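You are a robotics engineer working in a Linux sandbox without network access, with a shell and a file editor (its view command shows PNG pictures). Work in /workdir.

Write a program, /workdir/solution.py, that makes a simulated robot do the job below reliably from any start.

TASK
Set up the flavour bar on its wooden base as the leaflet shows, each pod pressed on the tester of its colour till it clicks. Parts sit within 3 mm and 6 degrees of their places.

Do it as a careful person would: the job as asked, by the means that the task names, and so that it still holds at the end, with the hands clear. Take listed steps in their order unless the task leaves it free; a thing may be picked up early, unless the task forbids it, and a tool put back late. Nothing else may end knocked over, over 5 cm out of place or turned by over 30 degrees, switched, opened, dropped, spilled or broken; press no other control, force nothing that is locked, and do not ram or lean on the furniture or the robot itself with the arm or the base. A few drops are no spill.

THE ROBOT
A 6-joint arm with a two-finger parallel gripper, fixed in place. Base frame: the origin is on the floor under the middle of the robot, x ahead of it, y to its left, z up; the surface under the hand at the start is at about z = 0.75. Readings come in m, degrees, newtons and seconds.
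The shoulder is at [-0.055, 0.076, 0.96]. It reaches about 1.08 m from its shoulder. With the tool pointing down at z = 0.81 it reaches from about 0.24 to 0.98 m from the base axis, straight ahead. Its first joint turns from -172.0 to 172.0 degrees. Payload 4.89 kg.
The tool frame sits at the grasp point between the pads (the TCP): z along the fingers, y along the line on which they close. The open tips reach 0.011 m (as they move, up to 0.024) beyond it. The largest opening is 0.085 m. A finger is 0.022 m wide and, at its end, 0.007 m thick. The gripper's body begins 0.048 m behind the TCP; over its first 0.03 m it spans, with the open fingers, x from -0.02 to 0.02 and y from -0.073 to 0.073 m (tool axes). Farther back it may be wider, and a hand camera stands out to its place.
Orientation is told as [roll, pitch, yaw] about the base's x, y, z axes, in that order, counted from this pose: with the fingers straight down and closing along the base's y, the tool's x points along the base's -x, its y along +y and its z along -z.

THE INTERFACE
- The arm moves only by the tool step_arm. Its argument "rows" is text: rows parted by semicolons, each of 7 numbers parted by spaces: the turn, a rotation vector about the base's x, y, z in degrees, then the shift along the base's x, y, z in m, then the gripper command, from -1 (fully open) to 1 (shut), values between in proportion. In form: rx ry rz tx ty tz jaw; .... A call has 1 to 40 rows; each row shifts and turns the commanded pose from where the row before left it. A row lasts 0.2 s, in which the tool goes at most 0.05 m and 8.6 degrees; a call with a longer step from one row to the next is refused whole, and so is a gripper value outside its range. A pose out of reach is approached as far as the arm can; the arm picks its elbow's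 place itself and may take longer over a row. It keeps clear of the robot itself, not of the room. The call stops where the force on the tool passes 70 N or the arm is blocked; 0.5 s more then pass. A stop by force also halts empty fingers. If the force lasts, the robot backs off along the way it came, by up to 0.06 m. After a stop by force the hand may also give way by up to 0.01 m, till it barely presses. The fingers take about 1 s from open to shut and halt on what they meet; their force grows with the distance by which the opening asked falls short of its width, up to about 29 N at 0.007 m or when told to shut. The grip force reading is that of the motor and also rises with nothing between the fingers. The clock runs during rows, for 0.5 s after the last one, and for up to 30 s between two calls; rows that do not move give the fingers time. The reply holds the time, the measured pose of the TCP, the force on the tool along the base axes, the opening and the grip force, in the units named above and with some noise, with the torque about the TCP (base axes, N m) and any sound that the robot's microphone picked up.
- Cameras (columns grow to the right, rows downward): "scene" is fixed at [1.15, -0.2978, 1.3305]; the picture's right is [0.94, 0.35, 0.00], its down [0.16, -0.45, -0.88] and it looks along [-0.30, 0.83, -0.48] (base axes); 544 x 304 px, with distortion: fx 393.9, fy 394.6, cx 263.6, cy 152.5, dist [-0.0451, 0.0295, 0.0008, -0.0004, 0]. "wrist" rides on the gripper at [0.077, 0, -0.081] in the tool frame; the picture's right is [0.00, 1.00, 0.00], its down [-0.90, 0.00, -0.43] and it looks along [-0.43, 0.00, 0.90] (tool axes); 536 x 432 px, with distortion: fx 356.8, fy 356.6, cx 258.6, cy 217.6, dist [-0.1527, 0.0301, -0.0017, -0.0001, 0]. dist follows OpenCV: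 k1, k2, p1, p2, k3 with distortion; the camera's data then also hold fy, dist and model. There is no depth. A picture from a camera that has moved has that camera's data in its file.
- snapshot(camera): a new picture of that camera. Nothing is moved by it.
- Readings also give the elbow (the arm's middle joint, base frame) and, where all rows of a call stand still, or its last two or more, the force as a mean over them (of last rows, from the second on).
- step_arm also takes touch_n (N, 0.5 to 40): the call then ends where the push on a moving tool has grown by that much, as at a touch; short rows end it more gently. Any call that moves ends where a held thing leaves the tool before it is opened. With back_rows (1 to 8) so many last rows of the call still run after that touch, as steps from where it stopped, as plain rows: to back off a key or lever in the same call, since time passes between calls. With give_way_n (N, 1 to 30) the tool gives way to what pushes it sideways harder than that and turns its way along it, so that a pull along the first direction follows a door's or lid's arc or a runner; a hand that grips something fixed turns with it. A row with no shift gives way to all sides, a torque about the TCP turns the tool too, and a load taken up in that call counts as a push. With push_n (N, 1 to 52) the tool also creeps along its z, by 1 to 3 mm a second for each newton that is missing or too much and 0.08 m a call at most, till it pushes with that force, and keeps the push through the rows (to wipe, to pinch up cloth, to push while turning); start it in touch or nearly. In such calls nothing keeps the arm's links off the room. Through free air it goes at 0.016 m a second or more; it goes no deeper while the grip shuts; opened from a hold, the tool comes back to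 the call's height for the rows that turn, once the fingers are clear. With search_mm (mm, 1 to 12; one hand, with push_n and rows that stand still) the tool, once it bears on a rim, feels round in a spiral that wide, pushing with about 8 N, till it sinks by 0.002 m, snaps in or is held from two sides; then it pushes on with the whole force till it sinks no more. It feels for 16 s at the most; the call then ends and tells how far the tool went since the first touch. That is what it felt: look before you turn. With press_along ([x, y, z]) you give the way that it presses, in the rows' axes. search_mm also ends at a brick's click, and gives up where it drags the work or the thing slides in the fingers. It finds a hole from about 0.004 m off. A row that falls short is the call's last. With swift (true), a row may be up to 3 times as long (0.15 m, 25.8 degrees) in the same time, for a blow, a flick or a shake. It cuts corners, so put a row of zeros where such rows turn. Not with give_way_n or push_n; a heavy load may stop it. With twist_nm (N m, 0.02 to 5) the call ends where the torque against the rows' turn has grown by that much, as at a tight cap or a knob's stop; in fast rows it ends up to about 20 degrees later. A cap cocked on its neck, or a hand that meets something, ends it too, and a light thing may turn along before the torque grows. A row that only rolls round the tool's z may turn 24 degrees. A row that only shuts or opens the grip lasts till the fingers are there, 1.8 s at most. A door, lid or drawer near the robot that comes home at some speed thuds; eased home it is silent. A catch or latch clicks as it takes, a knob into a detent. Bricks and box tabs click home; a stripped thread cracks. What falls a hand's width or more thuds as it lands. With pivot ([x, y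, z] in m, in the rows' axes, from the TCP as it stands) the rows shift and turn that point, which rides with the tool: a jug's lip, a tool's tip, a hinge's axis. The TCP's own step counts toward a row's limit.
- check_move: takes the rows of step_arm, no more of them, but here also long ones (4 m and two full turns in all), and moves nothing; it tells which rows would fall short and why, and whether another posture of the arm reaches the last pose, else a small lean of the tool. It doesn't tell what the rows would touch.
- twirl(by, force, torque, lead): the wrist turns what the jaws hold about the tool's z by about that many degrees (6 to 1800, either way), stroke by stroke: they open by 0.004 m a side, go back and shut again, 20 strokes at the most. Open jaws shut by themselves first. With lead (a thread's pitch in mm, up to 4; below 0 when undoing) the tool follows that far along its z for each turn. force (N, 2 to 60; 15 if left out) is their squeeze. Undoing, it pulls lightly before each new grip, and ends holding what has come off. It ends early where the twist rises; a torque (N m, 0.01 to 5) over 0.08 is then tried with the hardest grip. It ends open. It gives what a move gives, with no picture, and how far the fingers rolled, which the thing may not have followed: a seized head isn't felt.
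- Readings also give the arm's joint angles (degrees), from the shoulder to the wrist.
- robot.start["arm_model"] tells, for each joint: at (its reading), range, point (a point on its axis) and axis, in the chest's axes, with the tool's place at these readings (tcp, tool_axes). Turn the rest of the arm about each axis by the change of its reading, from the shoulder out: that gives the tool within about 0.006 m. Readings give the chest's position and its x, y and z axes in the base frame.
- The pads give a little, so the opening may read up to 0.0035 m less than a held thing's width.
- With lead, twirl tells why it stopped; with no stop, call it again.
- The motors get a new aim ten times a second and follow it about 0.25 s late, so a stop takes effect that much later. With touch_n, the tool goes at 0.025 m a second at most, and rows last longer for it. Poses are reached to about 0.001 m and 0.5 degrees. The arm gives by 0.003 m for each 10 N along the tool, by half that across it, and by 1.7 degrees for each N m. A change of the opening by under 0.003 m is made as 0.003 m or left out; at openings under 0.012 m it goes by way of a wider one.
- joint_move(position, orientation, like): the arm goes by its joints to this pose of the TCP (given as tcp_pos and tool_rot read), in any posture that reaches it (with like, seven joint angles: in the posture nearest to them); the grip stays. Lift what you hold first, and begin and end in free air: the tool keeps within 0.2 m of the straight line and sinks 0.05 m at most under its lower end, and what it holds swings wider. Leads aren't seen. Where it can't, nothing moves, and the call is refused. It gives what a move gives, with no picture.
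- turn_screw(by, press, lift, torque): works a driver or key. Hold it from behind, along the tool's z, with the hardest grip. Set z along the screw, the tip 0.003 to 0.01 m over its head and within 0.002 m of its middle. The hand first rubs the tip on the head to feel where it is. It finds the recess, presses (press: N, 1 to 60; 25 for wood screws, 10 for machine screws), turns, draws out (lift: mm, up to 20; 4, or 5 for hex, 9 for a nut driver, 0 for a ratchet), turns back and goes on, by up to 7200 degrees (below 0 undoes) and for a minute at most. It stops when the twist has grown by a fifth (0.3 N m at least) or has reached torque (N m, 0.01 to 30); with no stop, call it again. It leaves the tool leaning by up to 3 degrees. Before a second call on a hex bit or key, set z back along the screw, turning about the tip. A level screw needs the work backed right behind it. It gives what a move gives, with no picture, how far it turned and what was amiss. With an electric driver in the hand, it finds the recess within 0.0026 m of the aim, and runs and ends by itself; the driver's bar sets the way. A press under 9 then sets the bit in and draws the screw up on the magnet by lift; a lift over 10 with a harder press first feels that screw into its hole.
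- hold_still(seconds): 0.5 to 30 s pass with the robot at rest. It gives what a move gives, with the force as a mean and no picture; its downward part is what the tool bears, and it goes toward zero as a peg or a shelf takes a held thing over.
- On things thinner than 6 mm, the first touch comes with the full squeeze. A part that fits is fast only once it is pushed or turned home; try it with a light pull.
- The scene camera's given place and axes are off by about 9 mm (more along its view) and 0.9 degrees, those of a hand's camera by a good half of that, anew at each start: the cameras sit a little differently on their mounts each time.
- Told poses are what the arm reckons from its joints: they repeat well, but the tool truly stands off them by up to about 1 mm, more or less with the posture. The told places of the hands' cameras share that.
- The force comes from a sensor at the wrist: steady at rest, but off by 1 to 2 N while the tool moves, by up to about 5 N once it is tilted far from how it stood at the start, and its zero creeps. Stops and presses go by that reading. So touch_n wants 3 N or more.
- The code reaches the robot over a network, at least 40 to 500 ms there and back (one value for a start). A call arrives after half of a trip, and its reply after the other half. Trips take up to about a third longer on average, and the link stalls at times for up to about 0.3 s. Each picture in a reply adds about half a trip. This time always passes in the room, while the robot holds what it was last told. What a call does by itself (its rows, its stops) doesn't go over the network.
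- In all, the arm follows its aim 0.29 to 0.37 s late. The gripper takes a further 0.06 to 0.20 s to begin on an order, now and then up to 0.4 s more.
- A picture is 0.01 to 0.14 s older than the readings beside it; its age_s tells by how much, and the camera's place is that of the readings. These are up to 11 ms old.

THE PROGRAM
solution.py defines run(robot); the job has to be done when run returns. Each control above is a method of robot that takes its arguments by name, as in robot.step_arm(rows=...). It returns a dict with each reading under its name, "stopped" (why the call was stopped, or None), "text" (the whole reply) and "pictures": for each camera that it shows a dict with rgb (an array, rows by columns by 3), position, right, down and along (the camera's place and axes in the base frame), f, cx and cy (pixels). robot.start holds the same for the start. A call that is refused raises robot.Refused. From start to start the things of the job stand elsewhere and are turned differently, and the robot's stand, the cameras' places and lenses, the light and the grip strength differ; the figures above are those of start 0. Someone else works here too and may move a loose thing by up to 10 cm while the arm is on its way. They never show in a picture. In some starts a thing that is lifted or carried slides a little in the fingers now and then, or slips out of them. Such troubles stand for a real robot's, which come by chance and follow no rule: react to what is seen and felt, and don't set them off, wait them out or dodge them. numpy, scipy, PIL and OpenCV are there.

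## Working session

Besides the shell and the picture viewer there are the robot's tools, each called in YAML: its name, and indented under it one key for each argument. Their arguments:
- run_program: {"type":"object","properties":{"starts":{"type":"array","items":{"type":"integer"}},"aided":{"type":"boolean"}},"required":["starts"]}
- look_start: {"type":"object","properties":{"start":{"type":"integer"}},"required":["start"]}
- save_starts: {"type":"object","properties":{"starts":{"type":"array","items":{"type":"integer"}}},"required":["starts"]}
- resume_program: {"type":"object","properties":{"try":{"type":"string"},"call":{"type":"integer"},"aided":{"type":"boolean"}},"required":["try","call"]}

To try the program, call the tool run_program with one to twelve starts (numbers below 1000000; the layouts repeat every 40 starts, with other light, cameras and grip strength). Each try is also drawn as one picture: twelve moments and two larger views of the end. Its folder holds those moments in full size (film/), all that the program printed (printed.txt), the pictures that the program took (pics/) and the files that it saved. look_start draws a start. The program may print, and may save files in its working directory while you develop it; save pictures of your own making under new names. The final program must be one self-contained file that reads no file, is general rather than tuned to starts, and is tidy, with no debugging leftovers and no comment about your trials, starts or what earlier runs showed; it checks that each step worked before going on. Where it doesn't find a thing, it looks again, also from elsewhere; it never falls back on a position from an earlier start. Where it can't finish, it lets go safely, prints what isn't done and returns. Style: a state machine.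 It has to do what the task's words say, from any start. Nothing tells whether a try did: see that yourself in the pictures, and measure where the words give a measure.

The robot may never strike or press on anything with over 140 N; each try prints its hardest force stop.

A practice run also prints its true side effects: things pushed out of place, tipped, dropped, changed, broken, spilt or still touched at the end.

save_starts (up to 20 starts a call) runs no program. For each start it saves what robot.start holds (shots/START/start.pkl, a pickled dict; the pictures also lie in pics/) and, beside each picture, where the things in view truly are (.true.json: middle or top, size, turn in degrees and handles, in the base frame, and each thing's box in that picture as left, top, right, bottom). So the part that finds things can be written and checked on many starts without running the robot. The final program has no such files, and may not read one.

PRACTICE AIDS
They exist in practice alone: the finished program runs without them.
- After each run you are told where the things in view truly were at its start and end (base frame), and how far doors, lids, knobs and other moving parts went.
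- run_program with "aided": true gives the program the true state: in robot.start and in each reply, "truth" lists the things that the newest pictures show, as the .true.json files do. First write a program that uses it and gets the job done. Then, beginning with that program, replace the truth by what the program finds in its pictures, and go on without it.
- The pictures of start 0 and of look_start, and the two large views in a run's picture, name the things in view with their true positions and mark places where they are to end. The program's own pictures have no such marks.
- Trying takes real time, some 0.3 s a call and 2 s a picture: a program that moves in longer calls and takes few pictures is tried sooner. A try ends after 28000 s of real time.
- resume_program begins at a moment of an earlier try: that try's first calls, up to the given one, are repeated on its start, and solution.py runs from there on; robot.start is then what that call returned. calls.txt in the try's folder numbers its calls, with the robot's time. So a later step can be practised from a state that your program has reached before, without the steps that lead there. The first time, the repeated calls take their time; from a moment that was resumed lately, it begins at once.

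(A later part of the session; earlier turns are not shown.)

run_program:
  starts: [2,8,43,45,46,47,49,50,51,52,53,54]

```text
start 2: the program ran to its end; ended at 885 s after 380 calls; force stops 0; side effects: none; picture: runs/019_start2/film.png
truly, at the start (base frame, m): flavour bar base middle [0.614, 0.453, 0.764], turned -154.0 degrees; tobacco plate middle [0.786, 0.305, 0.78], turned -45.0 degrees; tobacco tester middle [0.464, 0.741, 0.796], turned -45.0 degrees; menthol plate middle [0.721, 0.371, 0.78], turned -45.0 degrees; menthol tester middle [0.529, 0.676, 0.796], turned -45.0 degrees; vanilla plate middle [0.819, 0.273, 0.78], turned -45.0 degrees; vanilla tester middle [0.431, 0.774, 0.796], turned -45.0 degrees; cherry plate middle [0.754, 0.338, 0.78], turned -45.0 degrees; cherry tester middle [0.496, 0.709, 0.796], turned -45.0 degrees; grooved post middle [0.774, 0.39, 0.834], turned -45.0 degrees; grooved post middle [0.838, 0.326, 0.834], turned -45.0 degrees; header board middle [0.848, 0.4, 0.788], turned -45.0 degrees; tobacco pod middle [0.449, 0.599, 0.756], turned 34.0 degrees; menthol pod middle [0.449, 0.661, 0.781], turned -45.0 degrees; vanilla pod middle [0.416, 0.694, 0.781], turned -45.0 degrees; cherry pod middle [0.398, 0.643, 0.756], turned -96.0 degrees
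truly, at the end (base frame, m): flavour bar base middle [0.614, 0.453, 0.764], turned -154.0 degrees; tobacco plate middle [0.666, 0.523, 0.787], turned -154.0 degrees; tobacco tester middle [0.683, 0.489, 0.799], turned -153.0 degrees; menthol plate middle [0.619, 0.5, 0.786], turned -153.0 degrees; menthol tester middle [0.637, 0.466, 0.798], turned -154.0 degrees; vanilla plate middle [0.573, 0.477, 0.785], turned -154.0 degrees; vanilla tester middle [0.59, 0.443, 0.797], turned -154.0 degrees; cherry plate middle [0.527, 0.454, 0.784], turned -154.0 degrees; cherry tester middle [0.543, 0.42, 0.796], turned -154.0 degrees; grooved post middle [0.551, 0.379, 0.833], turned -154.0 degrees; grooved post middle [0.709, 0.457, 0.835], turned -154.0 degrees; header board middle [0.63, 0.418, 0.902], turned -154.0 degrees; tobacco pod middle [0.682, 0.489, 0.847], turned 27.0 degrees; menthol pod middle [0.636, 0.465, 0.847], turned 26.0 degrees; vanilla pod middle [0.589, 0.443, 0.846], turned 26.0 degrees; cherry pod middle [0.543, 0.419, 0.845], turned -154.0 degrees
The flavour bar is set up.
calls 381 pics 110 cpu 140 clock 884.6

start 8: the program ran to its end; ended at 1286 s after 572 calls; force stops 0; side effects: none; picture: runs/019_start8/film.png
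truly, at the start (base frame, m): flavour bar base middle [0.718, 0.558, 0.765], turned -36.0 degrees; tobacco plate middle [0.857, 0.309, 0.78], turned -50.0 degrees; tobacco tester middle [0.534, 0.741, 0.796], turned -45.0 degrees; menthol plate middle [0.799, 0.38, 0.78], turned -50.0 degrees; menthol tester middle [0.599, 0.676, 0.796], turned -45.0 degrees; vanilla plate middle [0.887, 0.274, 0.78], turned -50.0 degrees; vanilla tester middle [0.502, 0.774, 0.796], turned -45.0 degrees; cherry plate middle [0.828, 0.345, 0.78], turned -50.0 degrees; cherry tester middle [0.567, 0.709, 0.796], turned -45.0 degrees; grooved post middle [0.853, 0.394, 0.834], turned -50.0 degrees; grooved post middle [0.911, 0.325, 0.834], turned -50.0 degrees; header board middle [0.927, 0.397, 0.788], turned -50.0 degrees; tobacco pod middle [0.552, 0.629, 0.781], turned -45.0 degrees; menthol pod middle [0.519, 0.661, 0.781], turned -45.0 degrees; vanilla pod middle [0.49, 0.627, 0.756], turned -148.0 degrees; cherry pod middle [0.549, 0.804, 0.759], turned -157.0 degrees
truly, at the end (base frame, m): flavour bar base middle [0.718, 0.558, 0.765], turned -36.0 degrees; tobacco plate middle [0.631, 0.572, 0.787], turned -36.0 degrees; tobacco tester middle [0.653, 0.603, 0.799], turned -36.0 degrees; menthol plate middle [0.673, 0.541, 0.787], turned -36.0 degrees; menthol tester middle [0.696, 0.572, 0.799], turned -36.0 degrees; vanilla plate middle [0.716, 0.511, 0.787], turned -36.0 degrees; vanilla tester middle [0.738, 0.542, 0.799], turned -36.0 degrees; cherry plate middle [0.758, 0.48, 0.787], turned -36.0 degrees; cherry tester middle [0.78, 0.511, 0.799], turned -36.0 degrees; grooved post middle [0.811, 0.537, 0.835], turned -36.0 degrees; grooved post middle [0.669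, 0.641, 0.835], turned -35.0 degrees; header board middle [0.74, 0.589, 0.903], turned -36.0 degrees; tobacco pod middle [0.653, 0.603, 0.848], turned -36.0 degrees; menthol pod middle [0.696, 0.572, 0.848], turned -36.0 degrees; vanilla pod middle [0.738, 0.542, 0.848], turned 144.0 degrees; cherry pod middle [0.78, 0.511, 0.848], turned 144.0 degrees
cherry plate: stopped in row 5: the held thing left the tool; the commanded pose is now the measured one
cherry plate: the fingers did not close on it
cherry plate: the fingers did not close on it
cherry plate: the fingers did not close on it
cherry plate: the fingers did not close on it
cherry plate: it does not go in
The flavour bar is set up.
calls 573 pics 157 cpu 207 clock 1285.0

start 43: the program ran to its end; ended at 985 s after 468 calls; force stops 0; side effects: none; picture: runs/019_start43/film.png
truly, at the start (base frame, m): flavour bar base middle [0.725, 0.488, 0.765], turned 139.0 degrees; tobacco plate middle [0.867, 0.241, 0.78], turned -39.0 degrees; tobacco tester middle [0.534, 0.671, 0.796], turned -45.0 degrees; menthol plate middle [0.796, 0.299, 0.78], turned -39.0 degrees; menthol tester middle [0.599, 0.606, 0.796], turned -45.0 degrees; vanilla plate middle [0.903, 0.212, 0.78], turned -39.0 degrees; vanilla tester middle [0.502, 0.703, 0.796], turned -45.0 degrees; cherry plate middle [0.832, 0.27, 0.78], turned -39.0 degrees; cherry tester middle [0.567, 0.638, 0.796], turned -45.0 degrees; grooved post middle [0.847, 0.323, 0.834], turned -39.0 degrees; grooved post middle [0.917, 0.267, 0.834], turned -39.0 degrees; header board middle [0.919, 0.341, 0.788], turned -39.0 degrees; tobacco pod middle [0.576, 0.501, 0.759], turned -123.0 degrees; menthol pod middle [0.518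, 0.526, 0.756], turned -158.0 degrees; vanilla pod middle [0.487, 0.623, 0.781], turned -45.0 degrees; cherry pod middle [0.405, 0.638, 0.756], turned 13.0 degrees
truly, at the end (base frame, m): flavour bar base middle [0.725, 0.488, 0.765], turned 139.0 degrees; tobacco plate middle [0.81, 0.467, 0.787], turned 139.0 degrees; tobacco tester middle [0.785, 0.439, 0.799], turned 139.0 degrees; menthol plate middle [0.771, 0.501, 0.787], turned 139.0 degrees; menthol tester middle [0.746, 0.473, 0.799], turned 139.0 degrees; vanilla plate middle [0.731, 0.536, 0.787], turned 139.0 degrees; vanilla tester middle [0.707, 0.507, 0.799], turned 139.0 degrees; cherry plate middle [0.693, 0.57, 0.787], turned 139.0 degrees; cherry tester middle [0.667, 0.542, 0.799], turned 139.0 degrees; grooved post middle [0.633, 0.518, 0.835], turned -41.0 degrees; grooved post middle [0.766, 0.402, 0.835], turned -41.0 degrees; header board middle [0.701, 0.459, 0.903], turned 139.0 degrees; tobacco pod middle [0.785, 0.439, 0.848], turned 138.0 degrees; menthol pod middle [0.746, 0.473, 0.848], turned 138.0 degrees; vanilla pod middle [0.707, 0.507, 0.848], turned -41.0 degrees; cherry pod middle [0.667, 0.542, 0.848], turned 137.0 degrees
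tobacco plate: it sticks on the way in
tobacco plate: the hand has met something on its way
tobacco plate: there is no free way
tobacco plate: there is no free way
tobacco plate: there is no free way
tobacco plate: there is no free way
tobacco plate: it was set down
The flavour bar is set up.
calls 469 pics 133 cpu 137 clock 984.4

start 45: the program ran to its end; ended at 770 s after 369 calls; force stops 0; side effects: none; picture: runs/019_start45/film.png
truly, at the start (base frame, m): flavour bar base middle [0.669, 0.342, 0.764], turned 49.0 degrees; tobacco plate middle [0.822, 0.199, 0.78], turned -45.0 degrees; tobacco tester middle [0.499, 0.635, 0.796], turned -45.0 degrees; menthol plate middle [0.757, 0.264, 0.78], turned -45.0 degrees; menthol tester middle [0.564, 0.57, 0.796], turned -45.0 degrees; vanilla plate middle [0.854, 0.167, 0.78], turned -45.0 degrees; vanilla tester middle [0.467, 0.668, 0.796], turned -45.0 degrees; cherry plate middle [0.789, 0.232, 0.78], turned -45.0 degrees; cherry tester middle [0.532, 0.602, 0.796], turned -45.0 degrees; grooved post middle [0.81, 0.284, 0.834], turned -45.0 degrees; grooved post middle [0.873, 0.22, 0.834], turned -45.0 degrees; header board middle [0.883, 0.293, 0.788], turned -45.0 degrees; tobacco pod middle [0.583, 0.499, 0.759], turned -103.0 degrees; menthol pod middle [0.484, 0.555, 0.781], turned -45.0 degrees; vanilla pod middle [0.452, 0.588, 0.781], turned -45.0 degrees; cherry pod middle [0.381, 0.585, 0.756], turned 64.0 degrees
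truly, at the end (base frame, m): flavour bar base middle [0.669, 0.342, 0.764], turned 49.0 degrees; tobacco plate middle [0.648, 0.256, 0.784], turned 49.0 degrees; tobacco tester middle [0.62, 0.281, 0.796], turned 49.0 degrees; menthol plate middle [0.683, 0.296, 0.785], turned 49.0 degrees; menthol tester middle [0.654, 0.32, 0.797], turned 49.0 degrees; vanilla plate middle [0.716, 0.335, 0.786], turned 49.0 degrees; vanilla tester middle [0.688, 0.36, 0.798], turned 49.0 degrees; cherry plate middle [0.75, 0.374, 0.787], turned 49.0 degrees; cherry tester middle [0.722, 0.399, 0.799], turned 49.0 degrees; grooved post middle [0.697, 0.432, 0.835], turned -131.0 degrees; grooved post middle [0.582, 0.299, 0.833], turned -131.0 degrees; header board middle [0.639, 0.364, 0.902], turned 49.0 degrees; tobacco pod middle [0.619, 0.281, 0.845], turned 49.0 degrees; menthol pod middle [0.653, 0.32, 0.846], turned -131.0 degrees; vanilla pod middle [0.688, 0.359, 0.847], turned -131.0 degrees; cherry pod middle [0.721, 0.399, 0.847], turned 49.0 degrees
vanilla pod: the hand has met something on its way
The flavour bar is set up.
calls 370 pics 106 cpu 93 clock 769.9

start 46: the program ran to its end; ended at 1011 s after 453 calls; force stops 0; side effects: none; picture: runs/019_start46/film.png
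truly, at the start (base frame, m): flavour bar base middle [0.693, 0.582, 0.765], turned -138.0 degrees; tobacco plate middle [0.85, 0.305, 0.78], turned -49.0 degrees; tobacco tester middle [0.535, 0.741, 0.796], turned -45.0 degrees; menthol plate middle [0.79, 0.374, 0.78], turned -49.0 degrees; menthol tester middle [0.6, 0.676, 0.796], turned -45.0 degrees; vanilla plate middle [0.88, 0.27, 0.78], turned -49.0 degrees; vanilla tester middle [0.502, 0.774, 0.796], turned -45.0 degrees; cherry plate middle [0.82, 0.34, 0.78], turned -49.0 degrees; cherry tester middle [0.567, 0.709, 0.796], turned -45.0 degrees; grooved post middle [0.844, 0.39, 0.834], turned -49.0 degrees; grooved post middle [0.903, 0.322, 0.834], turned -49.0 degrees; header board middle [0.918, 0.394, 0.788], turned -49.0 degrees; tobacco pod middle [0.47, 0.637, 0.756], turned 160.0 degrees; menthol pod middle [0.52, 0.661, 0.781], turned -45.0 degrees; vanilla pod middle [0.52, 0.596, 0.756], turned -152.0 degrees; cherry pod middle [0.654, 0.696, 0.759], turned -177.0 degrees
truly, at the end (base frame, m): flavour bar base middle [0.693, 0.582, 0.765], turned -138.0 degrees; tobacco plate middle [0.725, 0.664, 0.787], turned 42.0 degrees; tobacco tester middle [0.751, 0.635, 0.799], turned -138.0 degrees; menthol plate middle [0.686, 0.629, 0.787], turned -138.0 degrees; menthol tester middle [0.712, 0.601, 0.799], turned -138.0 degrees; vanilla plate middle [0.647, 0.595, 0.787], turned -138.0 degrees; vanilla tester middle [0.673, 0.567, 0.799], turned -138.0 degrees; cherry plate middle [0.608, 0.56, 0.787], turned -138.0 degrees; cherry tester middle [0.634, 0.532, 0.799], turned -138.0 degrees; grooved post middle [0.784, 0.612, 0.835], turned 42.0 degrees; grooved post middle [0.653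, 0.495, 0.835], turned 41.0 degrees; header board middle [0.719, 0.553, 0.903], turned 42.0 degrees; tobacco pod middle [0.751, 0.635, 0.848], turned 41.0 degrees; menthol pod middle [0.712, 0.601, 0.848], turned -138.0 degrees; vanilla pod middle [0.673, 0.567, 0.848], turned 42.0 degrees; cherry pod middle [0.634, 0.532, 0.848], turned 42.0 degrees
tobacco pod: the hand has met something on its way
post: stopped in row 13: the held thing left the tool; the commanded pose is now the measured one
The flavour bar is set up.
calls 454 pics 130 cpu 157 clock 1010.7

start 47: the program ran to its end; ended at 747 s after 371 calls; force stops 0; side effects: none; picture: runs/019_start47/film.png
truly, at the start (base frame, m): flavour bar base middle [0.738, 0.443, 0.764], turned 55.0 degrees; tobacco plate middle [0.86, 0.237, 0.78], turned -47.0 degrees; tobacco tester middle [0.533, 0.678, 0.796], turned -49.0 degrees; menthol plate middle [0.798, 0.304, 0.78], turned -47.0 degrees; menthol tester middle [0.594, 0.609, 0.796], turned -49.0 degrees; vanilla plate middle [0.892, 0.203, 0.78], turned -47.0 degrees; vanilla tester middle [0.502, 0.712, 0.796], turned -49.0 degrees; cherry plate middle [0.829, 0.27, 0.78], turned -47.0 degrees; cherry tester middle [0.563, 0.644, 0.796], turned -49.0 degrees; grooved post middle [0.852, 0.321, 0.834], turned -47.0 degrees; grooved post middle [0.913, 0.255, 0.834], turned -47.0 degrees; header board middle [0.926, 0.328, 0.788], turned -47.0 degrees; tobacco pod middle [0.544, 0.565, 0.781], turned -49.0 degrees; menthol pod middle [0.488, 0.555, 0.756], turned 7.0 degrees; vanilla pod middle [0.632, 0.57, 0.759], turned -154.0 degrees; cherry pod middle [0.452, 0.668, 0.781], turned -49.0 degrees
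truly, at the end (base frame, m): flavour bar base middle [0.738, 0.443, 0.764], turned 55.0 degrees; tobacco plate middle [0.726, 0.356, 0.785], turned 56.0 degrees; tobacco tester middle [0.695, 0.378, 0.797], turned 56.0 degrees; menthol plate middle [0.755, 0.398, 0.786], turned 55.0 degrees; menthol tester middle [0.724, 0.42, 0.798], turned 56.0 degrees; vanilla plate middle [0.785, 0.441, 0.786], turned 56.0 degrees; vanilla tester middle [0.754, 0.463, 0.798], turned 56.0 degrees; cherry plate middle [0.814, 0.484, 0.787], turned 55.0 degrees; cherry tester middle [0.783, 0.506, 0.799], turned 55.0 degrees; grooved post middle [0.656, 0.391, 0.833], turned -125.0 degrees; grooved post middle [0.755, 0.536, 0.835], turned -125.0 degrees; header board middle [0.705, 0.463, 0.902], turned 55.0 degrees; tobacco pod middle [0.695, 0.377, 0.846], turned -125.0 degrees; menthol pod middle [0.724, 0.42, 0.846], turned 56.0 degrees; vanilla pod middle [0.754, 0.463, 0.847], turned 56.0 degrees; cherry pod middle [0.783, 0.506, 0.848], turned -125.0 degrees
The flavour bar is set up.
calls 372 pics 107 cpu 158 clock 746.4

start 49: the program ran to its end; ended at 851 s after 419 calls; force stops 0; side effects: none; picture: runs/019_start49/film.png
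truly, at the start (base frame, m): flavour bar base middle [0.703, 0.349, 0.764], turned 31.0 degrees; tobacco plate middle [0.857, 0.164, 0.78], turned -45.0 degrees; tobacco tester middle [0.525, 0.601, 0.796], turned -33.0 degrees; menthol plate middle [0.792, 0.229, 0.78], turned -45.0 degrees; menthol tester middle [0.602, 0.551, 0.796], turned -33.0 degrees; vanilla plate middle [0.889, 0.132, 0.78], turned -45.0 degrees; vanilla tester middle [0.486, 0.626, 0.796], turned -33.0 degrees; cherry plate middle [0.824, 0.197, 0.78], turned -45.0 degrees; cherry tester middle [0.563, 0.576, 0.796], turned -33.0 degrees; grooved post middle [0.845, 0.249, 0.834], turned -45.0 degrees; grooved post middle [0.909, 0.185, 0.834], turned -45.0 degrees; header board middle [0.918, 0.258, 0.788], turned -45.0 degrees; tobacco pod middle [0.481, 0.496, 0.756], turned 51.0 degrees; menthol pod middle [0.527, 0.52, 0.781], turned -33.0 degrees; vanilla pod middle [0.601, 0.462, 0.759], turned 40.0 degrees; cherry pod middle [0.418, 0.609, 0.759], turned 54.0 degrees
truly, at the end (base frame, m): flavour bar base middle [0.703, 0.349, 0.764], turned 31.0 degrees; tobacco plate middle [0.655, 0.275, 0.784], turned 30.0 degrees; tobacco tester middle [0.637, 0.308, 0.797], turned 30.0 degrees; menthol plate middle [0.7, 0.301, 0.785], turned 30.0 degrees; menthol tester middle [0.681, 0.334, 0.797], turned 31.0 degrees; vanilla plate middle [0.745, 0.328, 0.786], turned 30.0 degrees; vanilla tester middle [0.726, 0.36, 0.798], turned 31.0 degrees; cherry plate middle [0.79, 0.354, 0.787], turned 30.0 degrees; cherry tester middle [0.771, 0.387, 0.799], turned 28.0 degrees; grooved post middle [0.607, 0.337, 0.833], turned -150.0 degrees; grooved post middle [0.758, 0.426, 0.836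], turned -149.0 degrees; header board middle [0.681, 0.38, 0.902], turned 30.0 degrees; tobacco pod middle [0.636, 0.307, 0.845], turned 30.0 degrees; menthol pod middle [0.681, 0.334, 0.846], turned -150.0 degrees; vanilla pod middle [0.726, 0.36, 0.847], turned 31.0 degrees; cherry pod middle [0.77, 0.387, 0.848], turned 28.0 degrees
cherry plate: stopped in row 6: the held thing left the tool; the commanded pose is now the measured one
The flavour bar is set up.
calls 420 pics 119 cpu 228 clock 850.9

start 50: the program ran to its end; ended at 914 s after 441 calls; force stops 0; side effects: none; picture: runs/019_start50/film.png
truly, at the start (base frame, m): flavour bar base middle [0.72, 0.344, 0.764], turned -76.0 degrees; tobacco plate middle [0.928, 0.164, 0.78], turned -45.0 degrees; tobacco tester middle [0.605, 0.6, 0.796], turned -45.0 degrees; menthol plate middle [0.863, 0.229, 0.78], turned -45.0 degrees; menthol tester middle [0.67, 0.535, 0.796], turned -45.0 degrees; vanilla plate middle [0.96, 0.132, 0.78], turned -45.0 degrees; vanilla tester middle [0.573, 0.632, 0.796], turned -45.0 degrees; cherry plate middle [0.895, 0.197, 0.78], turned -45.0 degrees; cherry tester middle [0.638, 0.567, 0.796], turned -45.0 degrees; grooved post middle [0.916, 0.249, 0.834], turned -45.0 degrees; grooved post middle [0.979, 0.185, 0.834], turned -45.0 degrees; header board middle [0.989, 0.258, 0.788], turned -45.0 degrees; tobacco pod middle [0.623, 0.487, 0.781], turned -45.0 degrees; menthol pod middle [0.534, 0.507, 0.756], turned 140.0 degrees; vanilla pod middle [0.558, 0.552, 0.781], turned -45.0 degrees; cherry pod middle [0.729, 0.551, 0.759], turned 26.0 degrees
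truly, at the end (base frame, m): flavour bar base middle [0.72, 0.344, 0.764], turned -76.0 degrees; tobacco plate middle [0.663, 0.411, 0.787], turned -76.0 degrees; tobacco tester middle [0.7, 0.419, 0.799], turned -76.0 degrees; menthol plate middle [0.675, 0.36, 0.786], turned -76.0 degrees; menthol tester middle [0.712, 0.368, 0.798], turned -76.0 degrees; vanilla plate middle [0.688, 0.309, 0.785], turned -76.0 degrees; vanilla tester middle [0.725, 0.318, 0.798], turned 104.0 degrees; cherry plate middle [0.7, 0.259, 0.785], turned 104.0 degrees; cherry tester middle [0.737, 0.268, 0.797], turned -76.0 degrees; grooved post middle [0.778, 0.266, 0.833], turned -76.0 degrees; grooved post middle [0.736, 0.438, 0.836], turned -76.0 degrees; header board middle [0.757, 0.352, 0.902], turned -77.0 degrees; tobacco pod middle [0.7, 0.418, 0.848], turned -75.0 degrees; menthol pod middle [0.712, 0.367, 0.847], turned 104.0 degrees; vanilla pod middle [0.724, 0.317, 0.846], turned -76.0 degrees; cherry pod middle [0.737, 0.267, 0.846], turned 104.0 degrees
cherry plate: it has slipped out of the fingers
vanilla tester: stopped in row 4: the held thing left the tool; the commanded pose is now the measured one
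The flavour bar is set up.
calls 442 pics 124 cpu 134 clock 913.3

start 51: the program ran to its end; ended at 880 s after 434 calls; force stops 0; side effects: none; picture: runs/019_start51/film.png
truly, at the start (base frame, m): flavour bar base middle [0.623, 0.346, 0.764], turned 48.0 degrees; tobacco plate middle [0.786, 0.164, 0.78], turned -45.0 degrees; tobacco tester middle [0.464, 0.6, 0.796], turned -45.0 degrees; menthol plate middle [0.721, 0.229, 0.78], turned -45.0 degrees; menthol tester middle [0.529, 0.535, 0.796], turned -45.0 degrees; vanilla plate middle [0.819, 0.132, 0.78], turned -45.0 degrees; vanilla tester middle [0.431, 0.632, 0.796], turned -45.0 degrees; cherry plate middle [0.754, 0.197, 0.78], turned -45.0 degrees; cherry tester middle [0.496, 0.567, 0.796], turned -45.0 degrees; grooved post middle [0.774, 0.248, 0.834], turned -45.0 degrees; grooved post middle [0.838, 0.185, 0.834], turned -45.0 degrees; header board middle [0.848, 0.258, 0.788], turned -45.0 degrees; tobacco pod middle [0.546, 0.467, 0.759], turned 52.0 degrees; menthol pod middle [0.452, 0.453, 0.756], turned -144.0 degrees; vanilla pod middle [0.416, 0.552, 0.781], turned -45.0 degrees; cherry pod middle [0.384, 0.585, 0.781], turned -45.0 degrees
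truly, at the end (base frame, m): flavour bar base middle [0.623, 0.346, 0.764], turned 48.0 degrees; tobacco plate middle [0.599, 0.261, 0.784], turned 48.0 degrees; tobacco tester middle [0.572, 0.286, 0.796], turned 48.0 degrees; menthol plate middle [0.635, 0.299, 0.785], turned 48.0 degrees; menthol tester middle [0.607, 0.325, 0.797], turned 48.0 degrees; vanilla plate middle [0.669, 0.338, 0.786], turned 48.0 degrees; vanilla tester middle [0.642, 0.363, 0.798], turned 48.0 degrees; cherry plate middle [0.705, 0.375, 0.787], turned 48.0 degrees; cherry tester middle [0.677, 0.401, 0.799], turned 48.0 degrees; grooved post middle [0.654, 0.436, 0.835], turned -132.0 degrees; grooved post middle [0.535, 0.306, 0.833], turned -132.0 degrees; header board middle [0.593, 0.369, 0.902], turned -132.0 degrees; tobacco pod middle [0.571, 0.286, 0.845], turned -132.0 degrees; menthol pod middle [0.607, 0.324, 0.846], turned 48.0 degrees; vanilla pod middle [0.642, 0.363, 0.847], turned -132.0 degrees; cherry pod middle [0.676, 0.401, 0.847], turned -132.0 degrees
truly, parts that move: kit box lid turns from 0 (shut) to 105 (open) degrees: 97 at the start, 97 to 97 on the way, 97 at the end; kit box left flap turns from 0 (shut) to 100 (open) degrees: 66 at the start, 66 to 66 on the way, 66 at the end
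header: stopped in row 6: the held thing left the tool; the commanded pose is now the measured one
header: it is not in its socket
header: it is not where it was seen
The flavour bar is set up.
calls 435 pics 128 cpu 175 clock 879.6

start 52: the program ran to its end; ended at 3007 s after 748 calls; force stops 0; side effects: none; picture: runs/019_start52/film.png
truly, at the start (base frame, m): flavour bar base middle [0.598, 0.423, 0.764], turned -153.0 degrees; tobacco plate middle [0.751, 0.199, 0.78], turned -45.0 degrees; tobacco tester middle [0.429, 0.635, 0.796], turned -45.0 degrees; menthol plate middle [0.686, 0.264, 0.78], turned -45.0 degrees; menthol tester middle [0.494, 0.57, 0.796], turned -45.0 degrees; vanilla tester middle [0.396, 0.668, 0.796], turned -45.0 degrees; cherry plate middle [0.718, 0.232, 0.78], turned -45.0 degrees; cherry tester middle [0.461, 0.602, 0.796], turned -45.0 degrees; grooved post middle [0.739, 0.284, 0.834], turned -45.0 degrees; grooved post middle [0.803, 0.22, 0.834], turned -45.0 degrees; header board middle [0.812, 0.293, 0.788], turned -45.0 degrees; tobacco pod middle [0.455, 0.466, 0.759], turned -153.0 degrees; menthol pod middle [0.5, 0.508, 0.759], turned -165.0 degrees; vanilla pod middle [0.381, 0.588, 0.781], turned -45.0 degrees; cherry pod middle [0.33, 0.672, 0.758], turned -164.0 degrees
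truly, at the end (base frame, m): flavour bar base middle [0.598, 0.423, 0.764], turned -153.0 degrees; tobacco plate middle [0.649, 0.494, 0.787], turned -153.0 degrees; tobacco tester middle [0.667, 0.459, 0.799], turned -153.0 degrees; menthol plate middle [0.603, 0.47, 0.786], turned -153.0 degrees; menthol tester middle [0.62, 0.436, 0.798], turned -153.0 degrees; vanilla plate middle [0.557, 0.447, 0.786], turned -153.0 degrees; vanilla tester middle [0.574, 0.413, 0.798], turned -153.0 degrees; cherry plate middle [0.51, 0.424, 0.785], turned -153.0 degrees; cherry tester middle [0.528, 0.39, 0.797], turned -153.0 degrees; grooved post middle [0.693, 0.428, 0.835], turned -153.0 degrees; grooved post middle [0.536, 0.349, 0.833], turned -153.0 degrees; header board middle [0.613, 0.388, 0.902], turned -153.0 degrees; tobacco pod middle [0.455, 0.466, 0.759], turned -153.0 degrees; menthol pod middle [0.5, 0.508, 0.759], turned -165.0 degrees; vanilla pod middle [0.574, 0.413, 0.846], turned 27.0 degrees; cherry pod middle [0.527, 0.39, 0.846], turned -154.0 degrees
truly, parts that move: 12 V socket switch turns from -12 (shut) to 12 (open) degrees: -12 at the start, -12 to -12 on the way, -12 at the end
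tobacco pod: it is not where it was seen
tobacco pod: it is not where it was seen
tobacco pod: there is no room to take it
menthol pod: there is no room to take it
menthol pod: it is not where it was seen
menthol pod: it is not where it was seen
tobacco pod: it is not where it was seen
tobacco pod: it is not where it was seen
tobacco pod: it is not where it was seen
menthol pod: it is not where it was seen
menthol pod: it is not where it was seen
menthol pod: it is not where it was seen
tobacco pod: it is not where it was seen
tobacco pod: it is not where it was seen
tobacco pod: it is not where it was seen
menthol pod: it is not where it was seen
menthol pod: it is not in its socket
menthol pod: there is no room to take it
tobacco pod: it is not where it was seen
tobacco pod: it is not where it was seen
tobacco pod: it is not where it was seen
menthol pod: it is not where it was seen
menthol pod: it is not where it was seen
menthol pod: it is not where it was seen
tobacco pod: it is not where it was seen
tobacco pod: there is no room to take it
tobacco pod: it is not in its socket
menthol pod: it is not to be seen
Not done: tobacco pod, menthol pod
calls 749 pics 298 cpu 1491 clock 3006.8

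start 53: the program ran to its end; ended at 864 s after 388 calls; force stops 0; side effects: none; picture: runs/019_start53/film.png
truly, at the start (base frame, m): flavour bar base middle [0.692, 0.506, 0.765], turned 80.0 degrees; tobacco plate middle [0.827, 0.269, 0.78], turned -48.0 degrees; tobacco tester middle [0.497, 0.71, 0.796], turned -46.0 degrees; menthol plate middle [0.765, 0.337, 0.78], turned -48.0 degrees; menthol tester middle [0.561, 0.643, 0.796], turned -46.0 degrees; vanilla plate middle [0.858, 0.235, 0.78], turned -48.0 degrees; vanilla tester middle [0.465, 0.743, 0.796], turned -46.0 degrees; cherry plate middle [0.796, 0.303, 0.78], turned -48.0 degrees; cherry tester middle [0.529, 0.676, 0.796], turned -46.0 degrees; grooved post middle [0.819, 0.353, 0.834], turned -48.0 degrees; grooved post middle [0.88, 0.287, 0.834], turned -48.0 degrees; header board middle [0.893, 0.36, 0.788], turned -48.0 degrees; tobacco pod middle [0.513, 0.597, 0.781], turned -46.0 degrees; menthol pod middle [0.568, 0.572, 0.759], turned 46.0 degrees; vanilla pod middle [0.451, 0.588, 0.756], turned 93.0 degrees; cherry pod middle [0.485, 0.557, 0.756], turned 16.0 degrees
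truly, at the end (base frame, m): flavour bar base middle [0.692, 0.506, 0.765], turned 80.0 degrees; tobacco plate middle [0.719, 0.422, 0.787], turned 80.0 degrees; tobacco tester middle [0.681, 0.429, 0.799], turned 80.0 degrees; menthol plate middle [0.727, 0.473, 0.787], turned 80.0 degrees; menthol tester middle [0.69, 0.48, 0.799], turned 80.0 degrees; vanilla plate middle [0.736, 0.524, 0.787], turned 80.0 degrees; vanilla tester middle [0.699, 0.531, 0.799], turned 80.0 degrees; cherry plate middle [0.745, 0.576, 0.787], turned 80.0 degrees; cherry tester middle [0.708, 0.583, 0.799], turned 80.0 degrees; grooved post middle [0.67, 0.598, 0.835], turned -100.0 degrees; grooved post middle [0.64, 0.425, 0.835], turned -99.0 degrees; header board middle [0.655, 0.512, 0.903], turned 80.0 degrees; tobacco pod middle [0.681, 0.429, 0.848], turned -100.0 degrees; menthol pod middle [0.69, 0.48, 0.848], turned 80.0 degrees; vanilla pod middle [0.699, 0.531, 0.848], turned 80.0 degrees; cherry pod middle [0.708, 0.583, 0.848], turned 80.0 degrees
The flavour bar is set up.
calls 389 pics 112 cpu 145 clock 863.6

start 54: the program ran to its end; ended at 959 s after 476 calls; force stops 0; side effects: none; picture: runs/019_start54/film.png
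truly, at the start (base frame, m): flavour bar base middle [0.722, 0.387, 0.764], turned -120.0 degrees; tobacco plate middle [0.892, 0.199, 0.78], turned -45.0 degrees; tobacco tester middle [0.57, 0.635, 0.796], turned -45.0 degrees; menthol plate middle [0.827, 0.264, 0.78], turned -45.0 degrees; menthol tester middle [0.635, 0.57, 0.796], turned -45.0 degrees; vanilla plate middle [0.925, 0.167, 0.78], turned -45.0 degrees; vanilla tester middle [0.537, 0.668, 0.796], turned -45.0 degrees; cherry plate middle [0.86, 0.232, 0.78], turned -45.0 degrees; cherry tester middle [0.602, 0.602, 0.796], turned -45.0 degrees; grooved post middle [0.88, 0.284, 0.834], turned -45.0 degrees; grooved post middle [0.944, 0.22, 0.834], turned -45.0 degrees; header board middle [0.954, 0.293, 0.788], turned -45.0 degrees; tobacco pod middle [0.645, 0.488, 0.759], turned 136.0 degrees; menthol pod middle [0.555, 0.555, 0.781], turned -45.0 degrees; vanilla pod middle [0.672, 0.535, 0.759], turned -174.0 degrees; cherry pod middle [0.44, 0.599, 0.756], turned -128.0 degrees
truly, at the end (base frame, m): flavour bar base middle [0.722, 0.387, 0.764], turned -120.0 degrees; tobacco plate middle [0.725, 0.474, 0.787], turned -120.0 degrees; tobacco tester middle [0.759, 0.455, 0.799], turned -120.0 degrees; menthol plate middle [0.7, 0.428, 0.786], turned -120.0 degrees; menthol tester middle [0.733, 0.41, 0.798], turned -119.0 degrees; vanilla plate middle [0.675, 0.383, 0.785], turned -120.0 degrees; vanilla tester middle [0.708, 0.365, 0.797], turned -120.0 degrees; cherry plate middle [0.649, 0.339, 0.784], turned 60.0 degrees; cherry tester middle [0.682, 0.319, 0.797], turned -120.0 degrees; grooved post middle [0.798, 0.444, 0.835], turned -120.0 degrees; grooved post middle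 [0.711, 0.29, 0.833], turned -120.0 degrees; header board middle [0.754, 0.365, 0.902], turned -120.0 degrees; tobacco pod middle [0.758, 0.455, 0.847], turned 60.0 degrees; menthol pod middle [0.733, 0.409, 0.847], turned -119.0 degrees; vanilla pod middle [0.707, 0.365, 0.846], turned 60.0 degrees; cherry pod middle [0.681, 0.319, 0.845], turned 60.0 degrees
truly, parts that move: puff tester's pump knob slides from 0 (shut) to 78 (open) mm: -0 at the start, -0 to -0 on the way, -0 at the end; blister cover turns from 0 (shut) to 120 (open) degrees: -0 at the start, -0 to -0 on the way, -0 at the end; 12 V socket switch turns from -12 (shut) to 12 (open) degrees: -12 at the start, -12 to -12 on the way, -12 at the end; outlet B switch turns from -12 (shut) to 12 (open) degrees: -12 at the start, -12 to -12 on the way, -12 at the end; order box right flap turns from 0 (shut) to 100 (open) degrees: -0 at the start, -0 to -0 on the way, -0 at the end
cherry plate: the hand has met something on its way
cherry plate: the hand has met something on its way
cherry plate: the hand has met something on its way
cherry plate: the hand has met something on its way
cherry plate: the hand has met something on its way
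cherry plate: the hand has met something on its way
cherry plate: it was set down
cherry pod: stopped in row 5: the held thing left the tool; the commanded pose is now the measured one
cherry pod: it is no longer where it was
The flavour bar is set up.
calls 477 pics 141 cpu 209 clock 958.5
```

```bash
cd /workdir; cat dev/t.sh; ls runs/019_start52; cat dev/tail.py
```

```text
t () 
{ 
    awk -v a=$2 -v b=$3 '{if(match($0,/^  \[[0-9]+\]/)){c=substr($0,4,RLENGTH-4)+0} if(c>=a&&c<=b)print}' runs/$1/trace.txt | grep -v "fit base\|rack  " | cut -c1-${4:-150}
}
calls.txt
film
film.png
pics
printed.txt
rec.pkl
solution.py
states.pkl
trace.txt


# ---- development wrapper
import pickle as _pickle, traceback as _tb, sys as _sys, time as _time
np.set_printoptions(suppress=True,precision=1,linewidth=200)
_K=np.array([1e3,1e3,1e3,1,1,1])
import builtins as _b
_LOG=[None]; _REPLAY=[False]
def print(*a,file=None):
    t=' '.join(map(str,a))
    if isinstance(_sys.exc_info()[1],ValueError): t+=_tb.format_exc()[-900:]
    if _LOG[0]: _LOG[0].write(t+'\n'); _LOG[0].flush()
    if not _LOG[0] or not t.startswith('  '): _b.print(t)
class _Rec:
    def __init__(s,r): s.r=r; s.start=r.start; s.Refused=r.Refused; s.log=[('start',{},r.start)]
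    def __getattr__(s,n):
        def f(**kw):
            try: out=getattr(s.r,n)(**kw)
            except s.Refused as e: s.log.append((n,kw,{'refused':str(e)})); raise
            s.log.append((n,kw,out))
            if out.get('heard') or (out.get('stopped') and 'as much as' not in out['stopped']): print('     !![%d] heard=%s stopped=%s'%(len(s.log)-1,out.get('heard'),out.get('stopped')))
            for k in out:
                if k.startswith('out of reach'): print('     !![%d] %s %s'%(len(s.log)-1,k,out[k]))
            return out
        return f
_R=[None]; _QUIET=[0]
_fit=fit
def fit(views,thing,things,spread,frame=None):
    r=_fit(views,thing,things,spread,frame); F=thing.pose if frame is None else frame
    if not _QUIET[0]: print('       fit %-14s %.2f n%d'%(thing.name,r.score,r.count),untwist(inv(F)@r.pose@inv(thing.pose)@F)*_K)
    return r
def _wrap(cls,name,before=None,after=None):
    f=getattr(cls,name)
    def g(s,*a,**k):
        if before: before(s,*a)
        out=f(s,*a,**k)
        if after: after(s,out,*a)
        return out
    g.__name__=name; setattr(cls,name,g)
_STATES='survey calibrate take_stock locate search inspect choose_grasp choose_stop nudge approach grasp carry aim lay insert release check judge press recover set_down review retire'.split()
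for _n in _STATES:
    if hasattr(Job,_n): _wrap(Job,_n,lambda s,n=_n:print('  [%d] %s %s'%(len(_R[0].log),n.upper(),s.part.name if s.part else '')))
_ST=[]
def _snap(j,name):
    T=j.scene.things
    _ST.append(dict(call=len(_R[0].log),state=name,part=T.index(j.part) if j.part else None,aim=j.arm.aim.copy(),reply={k:v for k,v in j.arm.reply.items() if k not in('truth','pictures')},mount=j.scene.lens.mount.copy(),white=j.scene.lens.white,
        things=[(t.kind,t.flavour,t.local,None if t.holder is None else T.index(t.holder),None if t.socket is None else t.holder.sockets.index(t.socket)) for t in T]))
for _n in _STATES: _wrap(Job,_n,lambda s,n=_n:_snap(s,n))
def _ms(s,o,v,p,*a):
    _q(-1)
    if not _QUIET[0]: print('       measure %s %d views %.2f/%.2f'%(p.name,len(v),o[0].score,o[1]),p.pose[:3,3]*1e3,'up',p.pose[2,:3]*10)
_wrap(Scene,'measure',lambda s,*a:_q(1),_ms)
def _q(d): _QUIET[0]+=d
_wrap(Scene,'discover',lambda s,*a:_q(1),lambda s,o,v,t,*a:(_q(-1),print('       discover',t.name,o,t.pose[:3,3]*1e3 if o else '')))
_wrap(Scene,'seek',lambda s,*a:_q(1),lambda s,o,v,t,*a:(_q(-1),print('       seek',t.name,o,*((t.pose[:3,3]*1e3,'up',t.pose[2,:3]*10,t.holder and t.holder.name) if o else ()))))
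_wrap(Scene,'take_stock',None,lambda s,o,v,r:print('       stock',[(t.name,round(t.socket.x*1e3)) for t in s.riders(r)]))
_wrap(Job,'calibrate',None,lambda s,o:print('       mount',s.scene.lens.mount*_K,'base',s.scene.base.pose[:3,3]*1e3))
def _plan(s,o):
    p=s.plan
    if p: print('       plan cost %.1f w%.0f open%.0f tilt %.0f/%.0f lean %s at'%(p.cost,p.grasp.width*1e3,p.opening*1e3,tilt_of(-(s.part.pose@p.grasp.local)[:3,2]),tilt_of(-(p.goal.pose@p.grasp.local)[:3,2]),max(p.grasp.lean,key=abs)),p.grasp.local[:3,3]*1e3,'goal',p.goal.holder and p.goal.holder.name,'flip' if p.goal.socket and p.goal.local[0,0]<0 else '')
_wrap(Job,'approach',lambda s:_plan(s,0))
_J=[None]
def _feel(s,o,goal,force,*a):
    j=_J[0]; x=''
    if j.held and j.goal is not None:
        home,axis=j.way_in(); x='short %.1f of %.1f'%(1e3*axis@(s.pose[:3,3]-home[:3,3]),j.goal.depth*1e3)
    print('       feel',force,o,'left %.1f'%(1e3*apart(s.pose,goal)[0]),x,'F',s.reply['contact_force'])
_wrap(Arm,'feel',None,_feel)
_wrap(Arm,'push',None,lambda s,o,p,f,d:print('       push',f,'moved',(s.pose[:3,3]-p[0][:3,3])*1e3,'F',s.reply['contact_force']))
_wrap(Arm,'set_opening',None,lambda s,o,w:print('       grip %.1f'%(s.opening*1e3)) if w==0 else None)
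def run(robot):
    if not _REPLAY[0]: _LOG[0]=open('trace.txt','w')
    r=_R[0]=_Rec(robot); t0=_time.process_time()
    try: _J[0]=Job(r); _J[0].run()
    except Exception: print(_tb.format_exc()); print('CRASH')
    finally:
        print('calls',len(r.log),'pics',sum(n=='snapshot' for n,_,_ in r.log),'cpu %.0f'%(_time.process_time()-t0),'clock',_J[0].arm.reply['clock'])
        if not _REPLAY[0]: _pickle.dump(r.log,open('rec.pkl','wb')); _pickle.dump(_ST,open('states.pkl','wb'))
```

```bash
cd /workdir && cat dev/pics.py dev/insp.py dev/state.py dev/mkbench.py | cut -c1-260
```

```text
"""pics.py RUNDIR cols scale call.. : the snapshots at or after these calls"""
import sys,pickle,cv2,numpy as np
sys.path.insert(0,'/workdir/dev')
from sheet import sheet
log=pickle.load(open(sys.argv[1]+'/rec.pkl','rb')); ims=[]; z=float(sys.argv[3])
for c in map(int,sys.argv[4:]):
    i=next(i for i in range(c,len(log)) if log[i][0]=='snapshot'); im=cv2.resize(log[i][2]['pictures']['wrist']['rgb'],None,fx=z,fy=z,interpolation=cv2.INTER_AREA); im=(255*(im/255.)**0.75).astype(np.uint8)
    cv2.putText(im,str(i),(3,16),0,0.55,(255,0,0),2); ims.append(im)
sheet(ims,int(sys.argv[2]))
"""insp.py RUN_start.. : the first close look at each dropped part, with the outcome"""
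import sys,re,pickle,cv2,numpy as np
sys.path.insert(0,'/workdir/dev')
from sheet import sheet
ims=[]
for d in sys.argv[1:]:
    L=open(d+'/trace.txt').read(); log=pickle.load(open(d+'/rec.pkl','rb'))
    for m in re.finditer(r'(INJECTED DROP) (\w+ ?[a-z]*)',L):
        name=m[2].strip(); k=re.search(r'\[(\d+)\] INSPECT '+name,L[m.end():])
        if not k: continue
        i=[i for i in range(int(k[1]),len(log)) if log[i][0]=='snapshot'][1]
        im=log[i][2]['pictures']['wrist']['rgb']; r=110 if name.split()[-1] in('plate','pod','tester') else 150
        im=cv2.resize(im[max(0,250-r):250+r,262-r:262+r],(230,230),interpolation=cv2.INTER_AREA); im=(255*(im/255.)**0.75).astype(np.uint8)
        cv2.putText(im,'%s %s %d'%(d.split('start')[1],name,i),(3,14),0,0.45,(0,0,255),1); ims.append(im)
sheet(ims,6)
"""state(run,call): a Job of the present sol.py with the world as that run's own program knew it just before that call"""
from replay import *
import importlib.util,io,contextlib,os,numpy as np
def dump(d):
    f=d+'/states.pkl'
    if os.path.exists(f): return pickle.load(open(f,'rb'))
    src=open(d+'/solution.py').read(); inj='practice only: let go' in src
    S=type(sys)('own'); exec(src,S.__dict__); S._REPLAY[0]=True; R=Replay(d); out=[]
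    if inj:
        import re
        drops=[(int(m[1])) for m in re.finditer(r'\[(\d+)\] CARRY [a-z ]+\n\s+## INJECTED',open(d+'/trace.txt').read())]
        def tr(s,legs):
            if R.i+1 in drops and sys._getframe(2).f_code.co_name=='carry':
                i=R.i+1
                while not (R.log[i][2].get('gripper_width',1)<0.001 and R.log[i][1]['rows'].count(';')==0): i+=1
                R.i=i+1; S._R[0].log+=R.log[len(S._R[0].log):i+2]; s.reply=R.log[i+1][2]; s.aim=s.pose; s.jaw=1
            else: S._travel(s,legs)
        S.Arm.travel=tr
    def snap(j,name):
        T=j.scene.things
        out.append(dict(call=R.i+1,state=name,part=T.index(j.part) if j.part else None,aim=j.arm.aim.copy(),reply=j.arm.reply if R.i else None,mount=j.scene.lens.mount.copy(),white=j.scene.lens.white,
            things=[(t.kind,t.flavour,t.local,None if t.holder is None else T.index(t.holder),None if t.socket is None else t.holder.sockets.index(t.socket)) for t in T]))
    for n in S._STATES:
        if hasattr(S.Job,n): S._wrap(S.Job,n,lambda j,n=n:snap(j,n))
    with contextlib.redirect_stdout(io.StringIO()) as o:
        try: S.run(R)
        except Stop: pass
    if 'DIVERGED' in o.getvalue(): print(d,o.getvalue()[-200:])
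    pickle.dump(out,open(f,'wb')); return out
_logs={}
def logof(d):
    if d not in _logs: _logs.clear(); _logs[d]=pickle.load(open(d+'/rec.pkl','rb'))
    return _logs[d]
def job(d,c):
    import sol as S
    class R: start=logof(d)[0][2]
    j=S.Job(R); T=j.scene.things; del T[19:]
    for t,(k,f,local,h,sk) in zip(T,c['things']): t.put(local,None if h is None else T[h],None if sk is None else T[h].sockets[sk])
    j.scene.lens.mount,j.scene.lens.white=c['mount'],c['white']; j.arm.aim=c['aim']; j.arm.reply=c['reply']; j.part=None if c['part'] is None else T[c['part']]
    return j
def state(d,call,name=None): return job(d,next(c for c in dump(d) if c['call']>=call and name in(None,c['state'])))
def views(j,d,call,n):
    import sol as S
    from scipy.spatial.transform import Rotation as Rot
    log=logof(d); out=[]
    for i in [i for i in range(call,len(log)) if log[i][0]=='snapshot'][:n]:
        r=next(log[k][2] for k in range(i,0,-1) if log[k][0]!='snapshot'); T=S.shift(np.array(r['tcp_pos'])); T[:3,:3]=Rot.from_euler('xyz',r['tool_rot'],degrees=True).as_matrix()
        p=log[i][2]['pictures']['wrist']; v=S.View(p,j.scene.lens,T@S.DOWN_TOOL,max(0,r['gripper_width'])); v.raw=p['rgb']; v.call=i; t=log[i][2].get('truth'); v.truth=t['things'] if isinstance(t,dict) else t; out.append(v)
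    return out
if __name__=='__main__':
    for d in sys.argv[1:]: print(d,len(dump(d)),dump(d)[-1]['call'])
"""collects search and inspect moments (with pictures and truth) of aided runs in dev/bench/*.pkl"""
from state import *
import sol as S
os.makedirs('/workdir/dev/bench',exist_ok=True)
NAME={'post':'grooved post','header':'header board'}
for d in sys.argv[1:]:
    st=dump(d); log=logof(d); tag=d.split('/')[-1].replace('start','')
    for c,nx in zip(st,st[1:]):
        if c['state'] not in('search','inspect'): continue
        j=job(d,c); p=j.part; idx=[i for i in range(c['call'],nx['call']) if log[i][0]=='snapshot']
        n=3 if c['state']=='search' else len(idx)
        for g in range(0,len(idx)-n+1,max(n,1)):
            if n<2: break
            V=views(j,d,idx[g],n); known=[t.pose[:3,3] for t in j.scene.parts if t.known and t is not p and t.kind==p.kind and t.flavour==p.flavour]
            T=[x for v in V for x in v.truth or [] if x['name']==NAME.get(p.name,p.name) and all(np.linalg.norm(k-x['centre'])>0.02 for k in known)]
            pics=[(log[v.call][2]['pictures']['wrist'],v.tool,v.opening) for v in V]
            pickle.dump(dict(c=dict(c,reply=None),pics=pics,truth=T[-1] if T else None,n=len(T),name=p.name),open('/workdir/dev/bench/%s_%04d_%s.pkl'%(tag,idx[g],c['state'][0]),'wb'))
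```

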